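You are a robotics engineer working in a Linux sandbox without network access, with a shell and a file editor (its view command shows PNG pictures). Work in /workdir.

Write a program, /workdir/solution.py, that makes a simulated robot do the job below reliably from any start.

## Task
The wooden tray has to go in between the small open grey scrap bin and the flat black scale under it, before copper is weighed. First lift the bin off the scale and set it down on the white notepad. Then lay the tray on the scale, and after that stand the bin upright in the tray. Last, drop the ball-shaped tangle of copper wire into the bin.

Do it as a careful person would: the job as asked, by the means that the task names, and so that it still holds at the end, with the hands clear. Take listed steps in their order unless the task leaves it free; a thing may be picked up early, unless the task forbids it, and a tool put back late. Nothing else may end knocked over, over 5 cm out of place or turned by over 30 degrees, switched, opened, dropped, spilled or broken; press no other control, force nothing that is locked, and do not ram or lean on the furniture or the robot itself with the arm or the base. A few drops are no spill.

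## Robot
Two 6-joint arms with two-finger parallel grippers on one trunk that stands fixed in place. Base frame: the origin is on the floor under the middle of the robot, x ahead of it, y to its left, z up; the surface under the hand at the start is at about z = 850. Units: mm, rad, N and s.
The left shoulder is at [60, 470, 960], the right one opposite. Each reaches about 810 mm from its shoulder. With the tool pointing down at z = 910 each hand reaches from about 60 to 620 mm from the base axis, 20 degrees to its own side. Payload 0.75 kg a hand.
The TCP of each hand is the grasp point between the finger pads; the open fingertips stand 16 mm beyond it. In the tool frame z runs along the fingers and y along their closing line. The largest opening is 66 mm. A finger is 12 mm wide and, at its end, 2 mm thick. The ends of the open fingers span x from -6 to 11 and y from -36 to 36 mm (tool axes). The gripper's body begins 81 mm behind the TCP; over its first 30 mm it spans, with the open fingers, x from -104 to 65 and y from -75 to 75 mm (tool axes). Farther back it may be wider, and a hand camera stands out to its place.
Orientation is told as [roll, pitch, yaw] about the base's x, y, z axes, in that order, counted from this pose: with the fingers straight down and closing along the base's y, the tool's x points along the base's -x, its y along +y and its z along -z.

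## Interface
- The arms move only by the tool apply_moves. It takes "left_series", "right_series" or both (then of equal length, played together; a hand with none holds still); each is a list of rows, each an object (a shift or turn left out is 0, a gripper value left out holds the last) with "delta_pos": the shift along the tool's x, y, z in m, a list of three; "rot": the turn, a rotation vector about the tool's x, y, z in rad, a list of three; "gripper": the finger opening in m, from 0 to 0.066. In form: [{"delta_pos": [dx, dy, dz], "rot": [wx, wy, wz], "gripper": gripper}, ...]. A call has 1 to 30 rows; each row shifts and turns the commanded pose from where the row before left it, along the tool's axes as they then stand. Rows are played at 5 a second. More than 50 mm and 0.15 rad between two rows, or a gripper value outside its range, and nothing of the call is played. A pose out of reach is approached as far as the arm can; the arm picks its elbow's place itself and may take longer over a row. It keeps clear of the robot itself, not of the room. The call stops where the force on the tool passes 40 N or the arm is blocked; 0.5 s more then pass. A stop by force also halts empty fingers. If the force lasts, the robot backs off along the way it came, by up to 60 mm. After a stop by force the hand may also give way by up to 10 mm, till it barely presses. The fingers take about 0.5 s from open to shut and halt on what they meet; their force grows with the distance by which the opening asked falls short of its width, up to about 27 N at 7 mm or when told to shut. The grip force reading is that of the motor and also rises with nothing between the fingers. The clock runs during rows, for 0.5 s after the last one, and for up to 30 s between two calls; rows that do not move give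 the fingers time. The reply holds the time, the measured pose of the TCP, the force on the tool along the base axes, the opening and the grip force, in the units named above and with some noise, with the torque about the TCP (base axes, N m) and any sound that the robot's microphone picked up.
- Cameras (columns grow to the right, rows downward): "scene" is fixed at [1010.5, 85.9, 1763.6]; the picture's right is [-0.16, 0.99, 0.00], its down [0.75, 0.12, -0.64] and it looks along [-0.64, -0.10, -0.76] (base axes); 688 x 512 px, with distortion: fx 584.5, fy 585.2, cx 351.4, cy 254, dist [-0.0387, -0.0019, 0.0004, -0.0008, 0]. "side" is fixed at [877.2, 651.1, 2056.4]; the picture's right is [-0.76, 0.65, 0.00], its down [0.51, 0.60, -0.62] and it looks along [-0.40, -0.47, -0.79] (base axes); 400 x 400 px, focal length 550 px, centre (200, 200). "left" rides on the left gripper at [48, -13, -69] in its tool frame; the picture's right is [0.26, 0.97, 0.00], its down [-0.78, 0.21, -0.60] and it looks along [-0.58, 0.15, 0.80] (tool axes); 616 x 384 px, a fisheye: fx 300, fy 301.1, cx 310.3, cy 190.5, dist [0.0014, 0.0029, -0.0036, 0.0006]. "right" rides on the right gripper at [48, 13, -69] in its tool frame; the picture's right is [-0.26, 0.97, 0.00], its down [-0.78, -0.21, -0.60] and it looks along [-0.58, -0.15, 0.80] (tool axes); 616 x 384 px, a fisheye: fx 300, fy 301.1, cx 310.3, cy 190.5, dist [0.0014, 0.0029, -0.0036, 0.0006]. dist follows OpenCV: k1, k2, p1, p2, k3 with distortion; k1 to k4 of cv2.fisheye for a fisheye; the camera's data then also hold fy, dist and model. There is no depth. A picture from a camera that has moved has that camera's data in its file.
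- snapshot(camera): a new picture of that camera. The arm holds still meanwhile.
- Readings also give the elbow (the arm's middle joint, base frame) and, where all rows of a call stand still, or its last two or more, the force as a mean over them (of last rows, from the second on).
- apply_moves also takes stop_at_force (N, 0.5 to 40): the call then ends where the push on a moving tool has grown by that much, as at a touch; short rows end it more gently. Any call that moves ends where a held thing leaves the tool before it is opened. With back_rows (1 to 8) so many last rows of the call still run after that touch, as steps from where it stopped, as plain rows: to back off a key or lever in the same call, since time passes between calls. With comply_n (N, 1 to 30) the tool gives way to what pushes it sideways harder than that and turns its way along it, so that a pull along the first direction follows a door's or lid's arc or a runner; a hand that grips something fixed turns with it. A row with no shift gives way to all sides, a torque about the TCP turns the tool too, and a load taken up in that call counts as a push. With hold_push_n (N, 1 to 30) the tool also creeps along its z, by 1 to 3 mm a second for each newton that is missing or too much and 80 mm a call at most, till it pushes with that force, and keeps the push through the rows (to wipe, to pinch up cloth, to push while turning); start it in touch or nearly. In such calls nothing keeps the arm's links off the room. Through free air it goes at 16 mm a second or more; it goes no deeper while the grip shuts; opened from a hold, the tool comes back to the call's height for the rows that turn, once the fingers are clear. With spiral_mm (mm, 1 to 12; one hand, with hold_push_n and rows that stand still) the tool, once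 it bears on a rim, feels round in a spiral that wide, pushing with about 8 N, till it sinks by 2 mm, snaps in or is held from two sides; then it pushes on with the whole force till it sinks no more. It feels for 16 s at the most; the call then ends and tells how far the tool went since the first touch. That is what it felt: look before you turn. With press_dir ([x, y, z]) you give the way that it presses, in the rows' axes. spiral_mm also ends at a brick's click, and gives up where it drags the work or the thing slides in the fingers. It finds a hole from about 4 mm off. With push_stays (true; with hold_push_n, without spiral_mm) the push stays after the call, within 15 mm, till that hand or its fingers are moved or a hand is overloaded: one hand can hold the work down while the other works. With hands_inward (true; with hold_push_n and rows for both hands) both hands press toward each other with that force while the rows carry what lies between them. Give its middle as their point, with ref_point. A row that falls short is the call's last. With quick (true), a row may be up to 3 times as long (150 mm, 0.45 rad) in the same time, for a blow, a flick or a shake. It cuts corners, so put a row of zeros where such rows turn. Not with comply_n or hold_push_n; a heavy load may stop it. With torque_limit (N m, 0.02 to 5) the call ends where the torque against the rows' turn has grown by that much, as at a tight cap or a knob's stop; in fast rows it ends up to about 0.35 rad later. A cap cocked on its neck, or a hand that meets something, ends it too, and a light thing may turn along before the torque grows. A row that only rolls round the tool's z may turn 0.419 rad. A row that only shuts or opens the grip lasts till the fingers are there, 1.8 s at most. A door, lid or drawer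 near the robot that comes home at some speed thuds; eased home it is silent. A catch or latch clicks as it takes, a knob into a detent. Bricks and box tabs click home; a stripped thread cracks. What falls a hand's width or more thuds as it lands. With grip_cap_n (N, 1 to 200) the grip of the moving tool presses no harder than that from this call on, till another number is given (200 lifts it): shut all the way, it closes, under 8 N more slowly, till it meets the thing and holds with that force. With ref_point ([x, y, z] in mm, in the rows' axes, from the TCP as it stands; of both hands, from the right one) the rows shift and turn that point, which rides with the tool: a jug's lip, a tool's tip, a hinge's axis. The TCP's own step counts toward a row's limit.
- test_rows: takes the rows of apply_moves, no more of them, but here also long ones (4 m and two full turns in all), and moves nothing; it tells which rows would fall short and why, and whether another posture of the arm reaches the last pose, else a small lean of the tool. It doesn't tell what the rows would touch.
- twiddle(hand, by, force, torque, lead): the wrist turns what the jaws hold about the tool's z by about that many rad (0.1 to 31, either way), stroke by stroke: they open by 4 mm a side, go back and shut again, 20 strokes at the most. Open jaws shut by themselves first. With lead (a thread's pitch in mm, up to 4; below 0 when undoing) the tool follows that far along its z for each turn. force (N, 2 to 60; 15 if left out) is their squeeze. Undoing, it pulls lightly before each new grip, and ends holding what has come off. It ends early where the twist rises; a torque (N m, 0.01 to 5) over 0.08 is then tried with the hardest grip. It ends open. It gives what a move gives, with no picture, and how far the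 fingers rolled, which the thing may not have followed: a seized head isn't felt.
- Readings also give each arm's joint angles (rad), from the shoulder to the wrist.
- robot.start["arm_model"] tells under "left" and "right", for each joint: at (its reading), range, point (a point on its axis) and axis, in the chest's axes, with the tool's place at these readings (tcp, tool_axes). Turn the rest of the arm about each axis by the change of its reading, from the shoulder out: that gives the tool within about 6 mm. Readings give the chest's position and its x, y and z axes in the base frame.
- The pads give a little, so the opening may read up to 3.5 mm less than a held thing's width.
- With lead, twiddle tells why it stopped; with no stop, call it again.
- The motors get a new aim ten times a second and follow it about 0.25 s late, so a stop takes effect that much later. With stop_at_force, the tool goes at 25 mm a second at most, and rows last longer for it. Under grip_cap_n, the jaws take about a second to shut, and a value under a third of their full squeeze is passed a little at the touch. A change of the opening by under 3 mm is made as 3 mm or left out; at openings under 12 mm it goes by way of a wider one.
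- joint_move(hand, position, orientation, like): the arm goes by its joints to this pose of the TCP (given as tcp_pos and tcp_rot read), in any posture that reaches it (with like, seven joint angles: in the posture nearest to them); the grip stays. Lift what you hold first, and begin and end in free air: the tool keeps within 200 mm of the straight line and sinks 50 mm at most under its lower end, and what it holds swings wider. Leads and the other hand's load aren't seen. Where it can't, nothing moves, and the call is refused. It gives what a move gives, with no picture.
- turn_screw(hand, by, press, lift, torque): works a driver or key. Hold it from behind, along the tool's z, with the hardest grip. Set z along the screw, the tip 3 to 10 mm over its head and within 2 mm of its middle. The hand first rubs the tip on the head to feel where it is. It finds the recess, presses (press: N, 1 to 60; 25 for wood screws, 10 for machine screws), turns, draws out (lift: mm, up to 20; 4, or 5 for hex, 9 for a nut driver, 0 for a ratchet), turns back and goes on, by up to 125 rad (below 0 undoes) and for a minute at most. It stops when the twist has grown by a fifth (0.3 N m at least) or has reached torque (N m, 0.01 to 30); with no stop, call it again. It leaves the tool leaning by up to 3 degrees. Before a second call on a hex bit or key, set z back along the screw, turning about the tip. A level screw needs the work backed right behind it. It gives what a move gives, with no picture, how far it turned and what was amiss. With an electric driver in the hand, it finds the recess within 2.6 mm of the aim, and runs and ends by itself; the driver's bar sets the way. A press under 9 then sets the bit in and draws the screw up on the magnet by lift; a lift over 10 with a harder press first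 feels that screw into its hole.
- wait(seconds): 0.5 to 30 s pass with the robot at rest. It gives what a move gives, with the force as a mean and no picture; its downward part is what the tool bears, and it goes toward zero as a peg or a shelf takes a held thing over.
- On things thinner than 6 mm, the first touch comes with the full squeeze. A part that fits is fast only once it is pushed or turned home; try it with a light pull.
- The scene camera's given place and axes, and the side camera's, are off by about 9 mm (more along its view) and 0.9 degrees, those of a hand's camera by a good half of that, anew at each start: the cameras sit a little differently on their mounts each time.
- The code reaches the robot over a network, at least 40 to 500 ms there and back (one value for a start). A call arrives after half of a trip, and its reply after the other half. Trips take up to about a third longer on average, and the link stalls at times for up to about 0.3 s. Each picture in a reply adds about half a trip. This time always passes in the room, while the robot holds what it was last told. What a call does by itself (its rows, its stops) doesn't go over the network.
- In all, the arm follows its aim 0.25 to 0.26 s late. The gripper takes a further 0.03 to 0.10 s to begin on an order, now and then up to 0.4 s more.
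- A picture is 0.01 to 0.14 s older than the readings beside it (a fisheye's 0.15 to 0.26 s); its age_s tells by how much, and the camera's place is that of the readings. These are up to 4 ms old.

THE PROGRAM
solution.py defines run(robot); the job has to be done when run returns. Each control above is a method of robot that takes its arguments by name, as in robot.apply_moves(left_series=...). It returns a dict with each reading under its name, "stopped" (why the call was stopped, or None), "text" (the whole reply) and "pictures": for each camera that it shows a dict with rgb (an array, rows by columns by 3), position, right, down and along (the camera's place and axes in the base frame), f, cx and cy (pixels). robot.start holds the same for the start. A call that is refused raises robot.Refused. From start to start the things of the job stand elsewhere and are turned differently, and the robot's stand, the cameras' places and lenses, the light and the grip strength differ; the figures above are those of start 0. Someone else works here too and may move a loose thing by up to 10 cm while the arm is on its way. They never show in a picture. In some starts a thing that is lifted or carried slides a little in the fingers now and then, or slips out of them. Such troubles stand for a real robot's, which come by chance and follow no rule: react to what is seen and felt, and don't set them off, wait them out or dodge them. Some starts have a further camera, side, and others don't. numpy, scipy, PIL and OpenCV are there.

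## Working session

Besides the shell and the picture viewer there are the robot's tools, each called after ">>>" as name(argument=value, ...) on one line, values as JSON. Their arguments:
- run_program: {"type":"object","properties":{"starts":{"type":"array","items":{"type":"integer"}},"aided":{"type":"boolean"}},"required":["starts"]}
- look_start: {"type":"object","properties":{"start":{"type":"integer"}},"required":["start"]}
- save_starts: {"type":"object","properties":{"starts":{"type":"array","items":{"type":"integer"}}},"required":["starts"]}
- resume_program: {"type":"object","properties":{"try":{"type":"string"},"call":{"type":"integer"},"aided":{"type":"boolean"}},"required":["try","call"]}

Start 0 reads:
t: 0.0
left_tcp_pos: [252.9, 143.0, 1180.9]
left_tcp_rot: [0.011, 0.005, 0.0]
left_force: [0.0, 0.6, -0.8]
left_wrist_torque: [-0.03, -0.03, -0.01]
left_grip_width: 66.0
left_finger_force: 0.0
left_joint angles: [1.038, 0.19, 0.0, 0.904, 0.0, 2.058, 1.038]
left_elbow: [118.0, 370.8, 1243.1]
right_tcp_pos: [268.4, -110.8, 1180.6]
right_tcp_rot: [-0.01, 0.005, 0.002]
right_force: [0.3, -0.9, -0.4]
right_wrist_torque: [0.09, -0.02, -0.02]
right_grip_width: 66.0
right_finger_force: 0.1
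right_joint angles: [1.045, 0.379, 0.0, 0.616, 0.0, 2.159, 1.042]
right_elbow: [143.0, -326.2, 1217.0]
chest position: [-0.1, 0.0, 959.9]
chest axes: [[1.0, 0.0004, 0.0], [-0.0004, 1.0, 0.0], [0.0, 0.0, 1.0]]
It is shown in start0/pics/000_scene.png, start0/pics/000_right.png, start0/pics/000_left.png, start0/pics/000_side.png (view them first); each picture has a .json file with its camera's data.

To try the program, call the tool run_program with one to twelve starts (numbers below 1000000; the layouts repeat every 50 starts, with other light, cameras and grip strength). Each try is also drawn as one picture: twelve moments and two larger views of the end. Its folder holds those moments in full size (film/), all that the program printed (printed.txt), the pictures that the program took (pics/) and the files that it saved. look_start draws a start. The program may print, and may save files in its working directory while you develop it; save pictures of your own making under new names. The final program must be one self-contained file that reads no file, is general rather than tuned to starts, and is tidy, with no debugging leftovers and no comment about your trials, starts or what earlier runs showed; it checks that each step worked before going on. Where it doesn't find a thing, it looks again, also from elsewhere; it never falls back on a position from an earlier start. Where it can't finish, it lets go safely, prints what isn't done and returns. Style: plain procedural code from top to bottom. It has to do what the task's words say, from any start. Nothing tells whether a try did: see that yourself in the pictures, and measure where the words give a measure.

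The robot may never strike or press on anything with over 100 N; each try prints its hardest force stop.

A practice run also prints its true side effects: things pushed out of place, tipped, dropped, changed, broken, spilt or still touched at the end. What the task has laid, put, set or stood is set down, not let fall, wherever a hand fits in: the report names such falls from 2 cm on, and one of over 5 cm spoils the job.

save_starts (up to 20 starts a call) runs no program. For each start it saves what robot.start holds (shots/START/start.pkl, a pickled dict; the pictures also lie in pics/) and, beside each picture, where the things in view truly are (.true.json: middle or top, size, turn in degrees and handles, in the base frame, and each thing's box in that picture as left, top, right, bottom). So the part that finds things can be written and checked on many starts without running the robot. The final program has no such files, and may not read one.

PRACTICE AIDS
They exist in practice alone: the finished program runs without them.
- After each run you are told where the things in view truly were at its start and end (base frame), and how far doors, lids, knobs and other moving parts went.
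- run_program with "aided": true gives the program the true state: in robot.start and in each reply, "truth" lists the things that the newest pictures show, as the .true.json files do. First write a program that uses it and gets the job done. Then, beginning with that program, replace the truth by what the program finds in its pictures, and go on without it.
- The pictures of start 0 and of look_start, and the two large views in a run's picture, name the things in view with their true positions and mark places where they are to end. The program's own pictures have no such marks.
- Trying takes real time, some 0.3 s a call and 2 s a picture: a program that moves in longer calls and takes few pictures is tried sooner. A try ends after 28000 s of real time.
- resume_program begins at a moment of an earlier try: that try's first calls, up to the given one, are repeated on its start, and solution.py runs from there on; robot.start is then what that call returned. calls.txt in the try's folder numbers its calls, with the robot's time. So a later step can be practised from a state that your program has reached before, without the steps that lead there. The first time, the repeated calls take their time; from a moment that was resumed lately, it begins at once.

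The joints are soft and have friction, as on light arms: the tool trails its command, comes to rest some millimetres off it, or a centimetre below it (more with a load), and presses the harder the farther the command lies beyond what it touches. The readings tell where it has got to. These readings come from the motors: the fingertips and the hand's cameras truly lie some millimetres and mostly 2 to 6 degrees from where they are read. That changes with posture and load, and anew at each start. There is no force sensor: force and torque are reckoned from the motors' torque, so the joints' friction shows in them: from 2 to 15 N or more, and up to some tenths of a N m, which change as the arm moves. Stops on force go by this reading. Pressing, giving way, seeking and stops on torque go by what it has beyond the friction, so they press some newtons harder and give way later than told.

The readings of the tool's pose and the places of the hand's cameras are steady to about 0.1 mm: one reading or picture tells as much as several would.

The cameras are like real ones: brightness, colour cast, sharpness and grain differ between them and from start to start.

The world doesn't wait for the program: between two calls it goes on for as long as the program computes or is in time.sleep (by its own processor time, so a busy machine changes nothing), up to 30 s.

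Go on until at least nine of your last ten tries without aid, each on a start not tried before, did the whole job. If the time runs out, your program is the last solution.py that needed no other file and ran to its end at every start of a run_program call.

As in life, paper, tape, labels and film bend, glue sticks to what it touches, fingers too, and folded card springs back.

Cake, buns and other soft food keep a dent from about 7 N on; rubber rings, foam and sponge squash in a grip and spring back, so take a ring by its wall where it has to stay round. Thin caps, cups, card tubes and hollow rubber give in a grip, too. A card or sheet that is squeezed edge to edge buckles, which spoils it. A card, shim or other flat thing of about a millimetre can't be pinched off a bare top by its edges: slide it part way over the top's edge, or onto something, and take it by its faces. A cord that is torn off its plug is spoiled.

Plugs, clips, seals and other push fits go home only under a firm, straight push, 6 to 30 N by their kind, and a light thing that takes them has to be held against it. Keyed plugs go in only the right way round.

```bash
cd /workdir; ls -laR . | head -50; cat start0/pics/*.json; nproc; python3 -c "import cv2, scipy, numpy; print(cv2.__version__, scipy.__version__, numpy.__version__)"; pip list 2>/dev/null
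```

```text
.:
total 16
drwxr-xr-x  4 agent agent 4096 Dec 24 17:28 .
drwxr-xr-x 22 root  root  4096 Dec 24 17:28 ..
drwxr-xr-x  2 agent agent 4096 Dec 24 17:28 pics
drwxr-xr-x  3 agent agent 4096 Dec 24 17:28 start0

./pics:
total 8
drwxr-xr-x 2 agent agent 4096 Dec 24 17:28 .
drwxr-xr-x 4 agent agent 4096 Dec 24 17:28 ..

./start0:
total 12
drwxr-xr-x 3 agent agent 4096 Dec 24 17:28 .
drwxr-xr-x 4 agent agent 4096 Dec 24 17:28 ..
drwxr-xr-x 2 agent agent 4096 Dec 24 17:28 pics

./start0/pics:
total 1396
drwxr-xr-x 2 agent agent   4096 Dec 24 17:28 .
drwxr-xr-x 3 agent agent   4096 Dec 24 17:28 ..
-rw-r--r-- 1 agent agent    270 Jan  1  1970 000_left.json
-rw-r--r-- 1 agent agent 325655 Jan  1  1970 000_left.png
-rw-r--r-- 1 agent agent    270 Jan  1  1970 000_right.json
-rw-r--r-- 1 agent agent 293204 Jan  1  1970 000_right.png
-rw-r--r-- 1 agent agent    275 Jan  1  1970 000_scene.json
-rw-r--r-- 1 agent agent 508368 Jan  1  1970 000_scene.png
-rw-r--r-- 1 agent agent    195 Jan  1  1970 000_side.json
-rw-r--r-- 1 agent agent 269922 Jan  1  1970 000_side.png
{"position": [205.8, 130.1, 1250.3], "right": [-0.2565, 0.9665, 0.011], "down": [0.7787, 0.1999, 0.5948], "along": [0.5726, 0.1611, -0.8038], "f": 300.0, "cx": 310.3, "cy": 190.5, "fy": 301.1, "dist": [0.0014, 0.0029, -0.0036, 0.0006], "model": "fisheye", "age_s": 0.22}{"position": [221.8, -97.6, 1249.0], "right": [0.254, 0.9672, -0.0114], "down": [0.7794, -0.1977, 0.5946], "along": [0.5728, -0.16, -0.804], "f": 300.0, "cx": 310.3, "cy": 190.5, "fy": 301.1, "dist": [0.0014, 0.0029, -0.0036, 0.0006], "model": "fisheye", "age_s": 0.168}{"position": [1010.5, 85.9, 1763.6], "right": [-0.1607, 0.987, 0.0], "down": [0.7544, 0.1229, -0.6448], "along": [-0.6364, -0.1036, -0.7644], "f": 584.5, "cx": 351.4, "cy": 254.0, "fy":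 585.2, "dist": [-0.0387, -0.0019, 0.0004, -0.0008, 0], "model": "radial", "age_s": 0.077}{"position": [877.2, 651.1, 2056.4], "right": [-0.7621, 0.6475, 0.0], "down": [0.5087, 0.5987, -0.6187], "along": [-0.4006, -0.4715, -0.7856], "f": 549.5, "cx": 200.0, "cy": 200.0, "age_s": 0.08}2
4.12.0 1.16.1 2.3.5
```

View /workdir/start0/pics/000_scene.png

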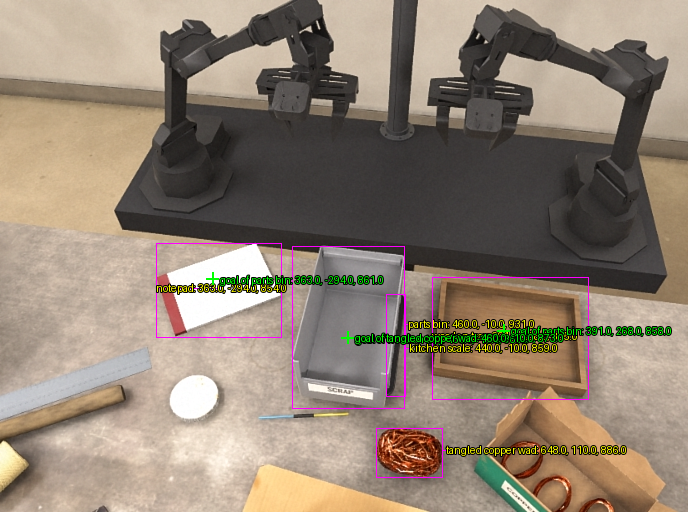

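View /workdir/start0/pics/000_right.png

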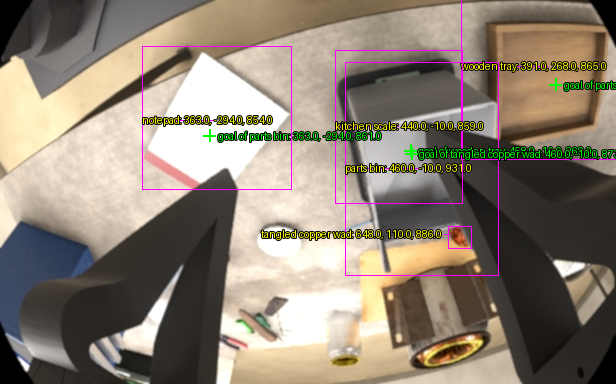

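View /workdir/start0/pics/000_left.png

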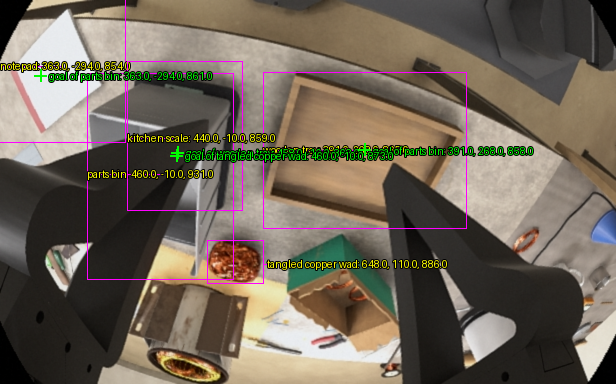

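View /workdir/start0/pics/000_side.png

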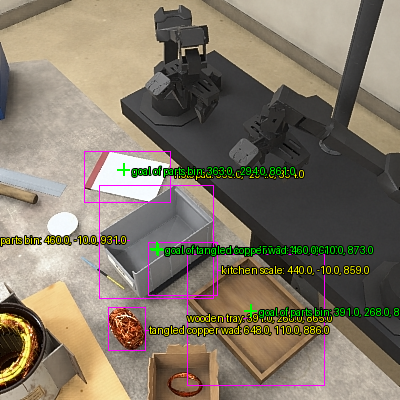

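>>> save_starts(starts=[0,1,2,3,4,5,6,7,8,9,10,11,12,13,14,15,16,17,18,19])

```text
shots/0: start.pkl, pics/000_scene.true.json, pics/000_right.true.json, pics/000_left.true.json, pics/000_side.true.json
shots/1: start.pkl, pics/000_scene.true.json, pics/000_right.true.json, pics/000_left.true.json, pics/000_side.true.json
shots/2: start.pkl, pics/000_scene.true.json, pics/000_right.true.json, pics/000_left.true.json, pics/000_side.true.json
shots/3: start.pkl, pics/000_scene.true.json, pics/000_right.true.json, pics/000_left.true.json, pics/000_side.true.json
shots/4: start.pkl, pics/000_scene.true.json, pics/000_right.true.json, pics/000_left.true.json, pics/000_side.true.json
shots/5: start.pkl, pics/000_scene.true.json, pics/000_right.true.json, pics/000_left.true.json, pics/000_side.true.json
shots/6: start.pkl, pics/000_scene.true.json, pics/000_right.true.json, pics/000_left.true.json, pics/000_side.true.json
shots/7: start.pkl, pics/000_scene.true.json, pics/000_right.true.json, pics/000_left.true.json, pics/000_side.true.json
shots/8: start.pkl, pics/000_scene.true.json, pics/000_right.true.json, pics/000_left.true.json, pics/000_side.true.json
shots/9: start.pkl, pics/000_scene.true.json, pics/000_right.true.json, pics/000_left.true.json, pics/000_side.true.json
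shots/10: start.pkl, pics/000_scene.true.json, pics/000_right.true.json, pics/000_left.true.json, pics/000_side.true.json
shots/11: start.pkl, pics/000_scene.true.json, pics/000_right.true.json, pics/000_left.true.json, pics/000_side.true.json
shots/12: start.pkl, pics/000_scene.true.json, pics/000_right.true.json, pics/000_left.true.json, pics/000_side.true.json
shots/13: start.pkl, pics/000_scene.true.json, pics/000_right.true.json, pics/000_left.true.json, pics/000_side.true.json
shots/14: start.pkl, pics/000_scene.true.json, pics/000_right.true.json, pics/000_left.true.json, pics/000_side.true.json
shots/15: start.pkl, pics/000_scene.true.json, pics/000_right.true.json, pics/000_left.true.json, pics/000_side.true.json
shots/16: start.pkl, pics/000_scene.true.json, pics/000_right.true.json, pics/000_left.true.json, pics/000_side.true.json
shots/17: start.pkl, pics/000_scene.true.json, pics/000_right.true.json, pics/000_left.true.json, pics/000_side.true.json
shots/18: start.pkl, pics/000_scene.true.json, pics/000_right.true.json, pics/000_left.true.json, pics/000_side.true.json
shots/19: start.pkl, pics/000_scene.true.json, pics/000_right.true.json, pics/000_left.true.json, pics/000_side.true.json
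```

```bash
cd /workdir; ls shots/0 shots/0/pics; cat shots/0/pics/000_scene.true.json; echo; python3 -c "
import pickle,pprint
d=pickle.load(open('shots/0/start.pkl','rb'))
for k,v in d.items():
    if k=='pictures':
        for c,p in v.items(): print(c,{a:(b if a!='rgb' else b.shape) for a,b in p.items()})
    else: print(k,':',v)
"
```

```text
shots/0:
pics
start.pkl

shots/0/pics:
000_left.json
000_left.png
000_left.true.json
000_right.json
000_right.png
000_right.true.json
000_scene.json
000_scene.png
000_scene.true.json
000_side.json
000_side.png
000_side.true.json
{"time_s": 0.0, "things": [{"name": "parts bin", "centre": [460.0, -10.0, 931.0], "size": [150.0, 235.0, 125.0], "yaw": 90.0, "tilt": 0, "foot_top_z": [868.0, 994.0], "handles": [[575.0, -10.0, 933.0]], "box": [292, 246, 404, 408]}, {"name": "notepad", "centre": [363.0, -294.0, 854.0], "size": [148.0, 210.0, 8.0], "yaw": -146.0, "tilt": 0, "foot_top_z": [850.0, 858.0], "box": [156, 243, 281, 337]}, {"name": "wooden tray", "centre": [391.0, 268.0, 865.0], "size": [260.0, 200.0, 30.0], "yaw": -91.0, "tilt": 0, "foot_top_z": [850.0, 880.0], "box": [432, 277, 588, 399]}, {"name": "kitchen scale pan", "top": [458.0, -10.0, 868.0], "size": [146.0, 140.0], "yaw": -90.0}, {"name": "wooden tray", "top": [391.0, 268.0, 858.0], "size": [236.0, 176.0], "yaw": -91.0}, {"name": "tangled copper wad", "centre": [648.0, 110.0, 886.0], "size": [61.0, 97.0, 72.0], "yaw": -1.0, "tilt": 0, "foot_top_z": [850.0, 922.0], "box": [376, 428, 442, 477]}, {"name": "parts bin", "top": [460.0, -10.0, 873.0], "size": [136.0, 221.0], "yaw": 90.0}, {"name": "kitchen scale", "centre": [440.0, -10.0, 859.0], "size": [170.0, 220.0, 18.0], "yaw": -90.0, "tilt": 0, "foot_top_z": [850.0, 868.0], "box": [386, 294, 405, 396]}]}
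stopped : None
text : t: 0.0
left_tcp_pos: [252.9, 143.0, 1180.9]
left_tcp_rot: [0.011, 0.005, 0.0]
left_force: [0.0, 0.6, -0.8]
left_wrist_torque: [-0.03, -0.03, -0.01]
left_grip_width: 66.0
left_finger_force: 0.0
left_joint angles: [1.038, 0.19, 0.0, 0.904, 0.0, 2.058, 1.038]
left_elbow: [118.0, 370.8, 1243.1]
right_tcp_pos: [268.4, -110.8, 1180.6]
right_tcp_rot: [-0.01, 0.005, 0.002]
right_force: [0.3, -0.9, -0.4]
right_wrist_torque: [0.09, -0.02, -0.02]
right_grip_width: 66.0
right_finger_force: 0.1
right_joint angles: [1.045, 0.379, 0.0, 0.616, 0.0, 2.159, 1.042]
right_elbow: [143.0, -326.2, 1217.0]
chest position: [-0.1, 0.0, 959.9]
chest axes: [[1.0, 0.0004, 0.0], [-0.0004, 1.0, 0.0], [0.0, 0.0, 1.0]]
t : 0.0
left_tcp_pos : [252.9, 143.0, 1180.9]
left_tcp_rot : [0.011, 0.005, 0.0]
left_force : [0.0, 0.6, -0.8]
left_wrist_torque : [-0.03, -0.03, -0.01]
left_grip_width : 66.0
left_finger_force : 0.0
left_joint angles : [1.038, 0.19, 0.0, 0.904, 0.0, 2.058, 1.038]
left_elbow : [118.0, 370.8, 1243.1]
right_tcp_pos : [268.4, -110.8, 1180.6]
right_tcp_rot : [-0.01, 0.005, 0.002]
right_force : [0.3, -0.9, -0.4]
right_wrist_torque : [0.09, -0.02, -0.02]
right_grip_width : 66.0
right_finger_force : 0.1
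right_joint angles : [1.045, 0.379, 0.0, 0.616, 0.0, 2.159, 1.042]
right_elbow : [143.0, -326.2, 1217.0]
chest position : [-0.1, 0.0, 959.9]
chest axes : [[1.0, 0.0004, 0.0], [-0.0004, 1.0, 0.0], [0.0, 0.0, 1.0]]
scene {'position': array([1010.5,   85.9, 1763.6]), 'right': array([-0.1607,  0.987 ,  0.    ]), 'down': array([ 0.7544,  0.1229, -0.6448]), 'along': array([-0.6364, -0.1036, -0.7644]), 'f': 584.5, 'cx': 351.4, 'cy': 254.0, 'fy': 585.2, 'dist': array([-0.0387, -0.0019,  0.0004, -0.0008,  0.    ]), 'model': 'radial', 'age_s': 0.077, 'rgb': (512, 688, 3)}
right {'position': array([ 221.8,  -97.6, 1249. ]), 'right': array([ 0.254 ,  0.9672, -0.0114]), 'down': array([ 0.7794, -0.1977,  0.5946]), 'along': array([ 0.5728, -0.16  , -0.804 ]), 'f': 300.0, 'cx': 310.3, 'cy': 190.5, 'fy': 301.1, 'dist': array([ 0.0014,  0.0029, -0.0036,  0.0006]), 'model': 'fisheye', 'age_s': 0.168, 'rgb': (384, 616, 3)}
left {'position': array([ 205.8,  130.1, 1250.3]), 'right': array([-0.2565,  0.9665,  0.011 ]), 'down': array([0.7787, 0.1999, 0.5948]), 'along': array([ 0.5726,  0.1611, -0.8038]), 'f': 300.0, 'cx': 310.3, 'cy': 190.5, 'fy': 301.1, 'dist': array([ 0.0014,  0.0029, -0.0036,  0.0006]), 'model': 'fisheye', 'age_s': 0.22, 'rgb': (384, 616, 3)}
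side {'position': array([ 877.2,  651.1, 2056.4]), 'right': array([-0.7621,  0.6475,  0.    ]), 'down': array([ 0.5087,  0.5987, -0.6187]), 'along': array([-0.4006, -0.4715, -0.7856]), 'f': 549.5, 'cx': 200.0, 'cy': 200.0, 'age_s': 0.08, 'rgb': (400, 400, 3)}
arm_model : {'left': {'at': [1.03812, 0.19059, 0.0, 0.90495, -0.00017, 2.05774, 1.0376], 'range': [[-3.05433, 3.05433], [-1.81514, 1.22173], [0.0, 0.0], [0.03491, 3.10669], [-3.05433, 3.05433], [-1.8326, 2.19911], [-3.05433, 3.05433]], 'point': [[60.0, 470.0, -48.0], [60.0, 470.0, 0.0], [60.0, 470.0, 0.0], [118.6, 370.7, 283.3], [208.9, 217.5, 374.8], [254.0, 140.9, 420.6], [253.4, 142.0, 315.8]], 'axis': [[0.0, 0.0, -1.0], [0.8614, 0.5079, 0.0], [0.0, 0.0, 0.0], [0.8614, 0.5079, 0.0], [-0.4516, 0.7659, -0.4576], [0.8614, 0.5079, 0.0001], [0.0059, -0.0101, 0.9999]], 'slides': [False, False, False, False, False, False, False], 'tcp': [252.9, 142.9, 220.9], 'tool_axes': [[-1.0, -0.0004, 0.0051], [-0.0003, 0.9999, 0.0101], [-0.0051, 0.0101, -0.9999]]}, 'right': {'at': [1.0451, 0.37786, 0.0, 0.61645, 0.0, 2.15915, 1.04266], 'range': [[-3.05433, 3.05433], [-1.81514, 1.22173], [0.0, 0.0], [0.03491, 3.10669], [-3.05433, 3.05433], [-1.8326, 2.19911], [-3.05433, 3.05433]], 'point': [[60.0, -470.0, -48.1], [60.0, -470.0, 0.0], [60.0, -470.0, 0.0], [143.3, -326.4, 256.9], [227.5, -181.3, 365.9], [269.5, -108.8, 420.4], [268.9, -109.9, 315.6]], 'axis': [[0.0, 0.0, 1.0], [-0.865, 0.5018, 0.0], [0.0, 0.0, 0.0], [-0.865, 0.5018, 0.0], [0.4207, 0.7252, 0.545], [-0.865, 0.5018, 0.0], [-0.006, -0.0103, -0.9999]], 'slides': [False, False, False, False, False, False, False], 'tcp': [268.4, -110.9, 220.6], 'tool_axes': [[-1.0, -0.0017, 0.0052], [-0.0017, 0.9999, -0.0103], [-0.0052, -0.0103, -0.9999]]}}
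```

>>> save_starts(starts=[20,21,22,23,24,25,26,27,28,29,30,31,32,33,34,35,36,37,38,39])

```text
shots/20: start.pkl, pics/000_scene.true.json, pics/000_right.true.json, pics/000_left.true.json, pics/000_side.true.json
shots/21: start.pkl, pics/000_scene.true.json, pics/000_right.true.json, pics/000_left.true.json, pics/000_side.true.json
shots/22: start.pkl, pics/000_scene.true.json, pics/000_right.true.json, pics/000_left.true.json, pics/000_side.true.json
shots/23: start.pkl, pics/000_scene.true.json, pics/000_right.true.json, pics/000_left.true.json, pics/000_side.true.json
shots/24: start.pkl, pics/000_scene.true.json, pics/000_right.true.json, pics/000_left.true.json, pics/000_side.true.json
shots/25: start.pkl, pics/000_scene.true.json, pics/000_right.true.json, pics/000_left.true.json, pics/000_side.true.json
shots/26: start.pkl, pics/000_scene.true.json, pics/000_right.true.json, pics/000_left.true.json, pics/000_side.true.json
shots/27: start.pkl, pics/000_scene.true.json, pics/000_right.true.json, pics/000_left.true.json, pics/000_side.true.json
shots/28: start.pkl, pics/000_scene.true.json, pics/000_right.true.json, pics/000_left.true.json, pics/000_side.true.json
shots/29: start.pkl, pics/000_scene.true.json, pics/000_right.true.json, pics/000_left.true.json, pics/000_side.true.json
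shots/30: start.pkl, pics/000_scene.true.json, pics/000_right.true.json, pics/000_left.true.json, pics/000_side.true.json
shots/31: start.pkl, pics/000_scene.true.json, pics/000_right.true.json, pics/000_left.true.json, pics/000_side.true.json
shots/32: start.pkl, pics/000_scene.true.json, pics/000_right.true.json, pics/000_left.true.json, pics/000_side.true.json
shots/33: start.pkl, pics/000_scene.true.json, pics/000_right.true.json, pics/000_left.true.json, pics/000_side.true.json
shots/34: start.pkl, pics/000_scene.true.json, pics/000_right.true.json, pics/000_left.true.json, pics/000_side.true.json
shots/35: start.pkl, pics/000_scene.true.json, pics/000_right.true.json, pics/000_left.true.json, pics/000_side.true.json
shots/36: start.pkl, pics/000_scene.true.json, pics/000_right.true.json, pics/000_left.true.json, pics/000_side.true.json
shots/37: start.pkl, pics/000_scene.true.json, pics/000_right.true.json, pics/000_left.true.json, pics/000_side.true.json
shots/38: start.pkl, pics/000_scene.true.json, pics/000_right.true.json, pics/000_left.true.json, pics/000_side.true.json
shots/39: start.pkl, pics/000_scene.true.json, pics/000_right.true.json, pics/000_left.true.json, pics/000_side.true.json
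```

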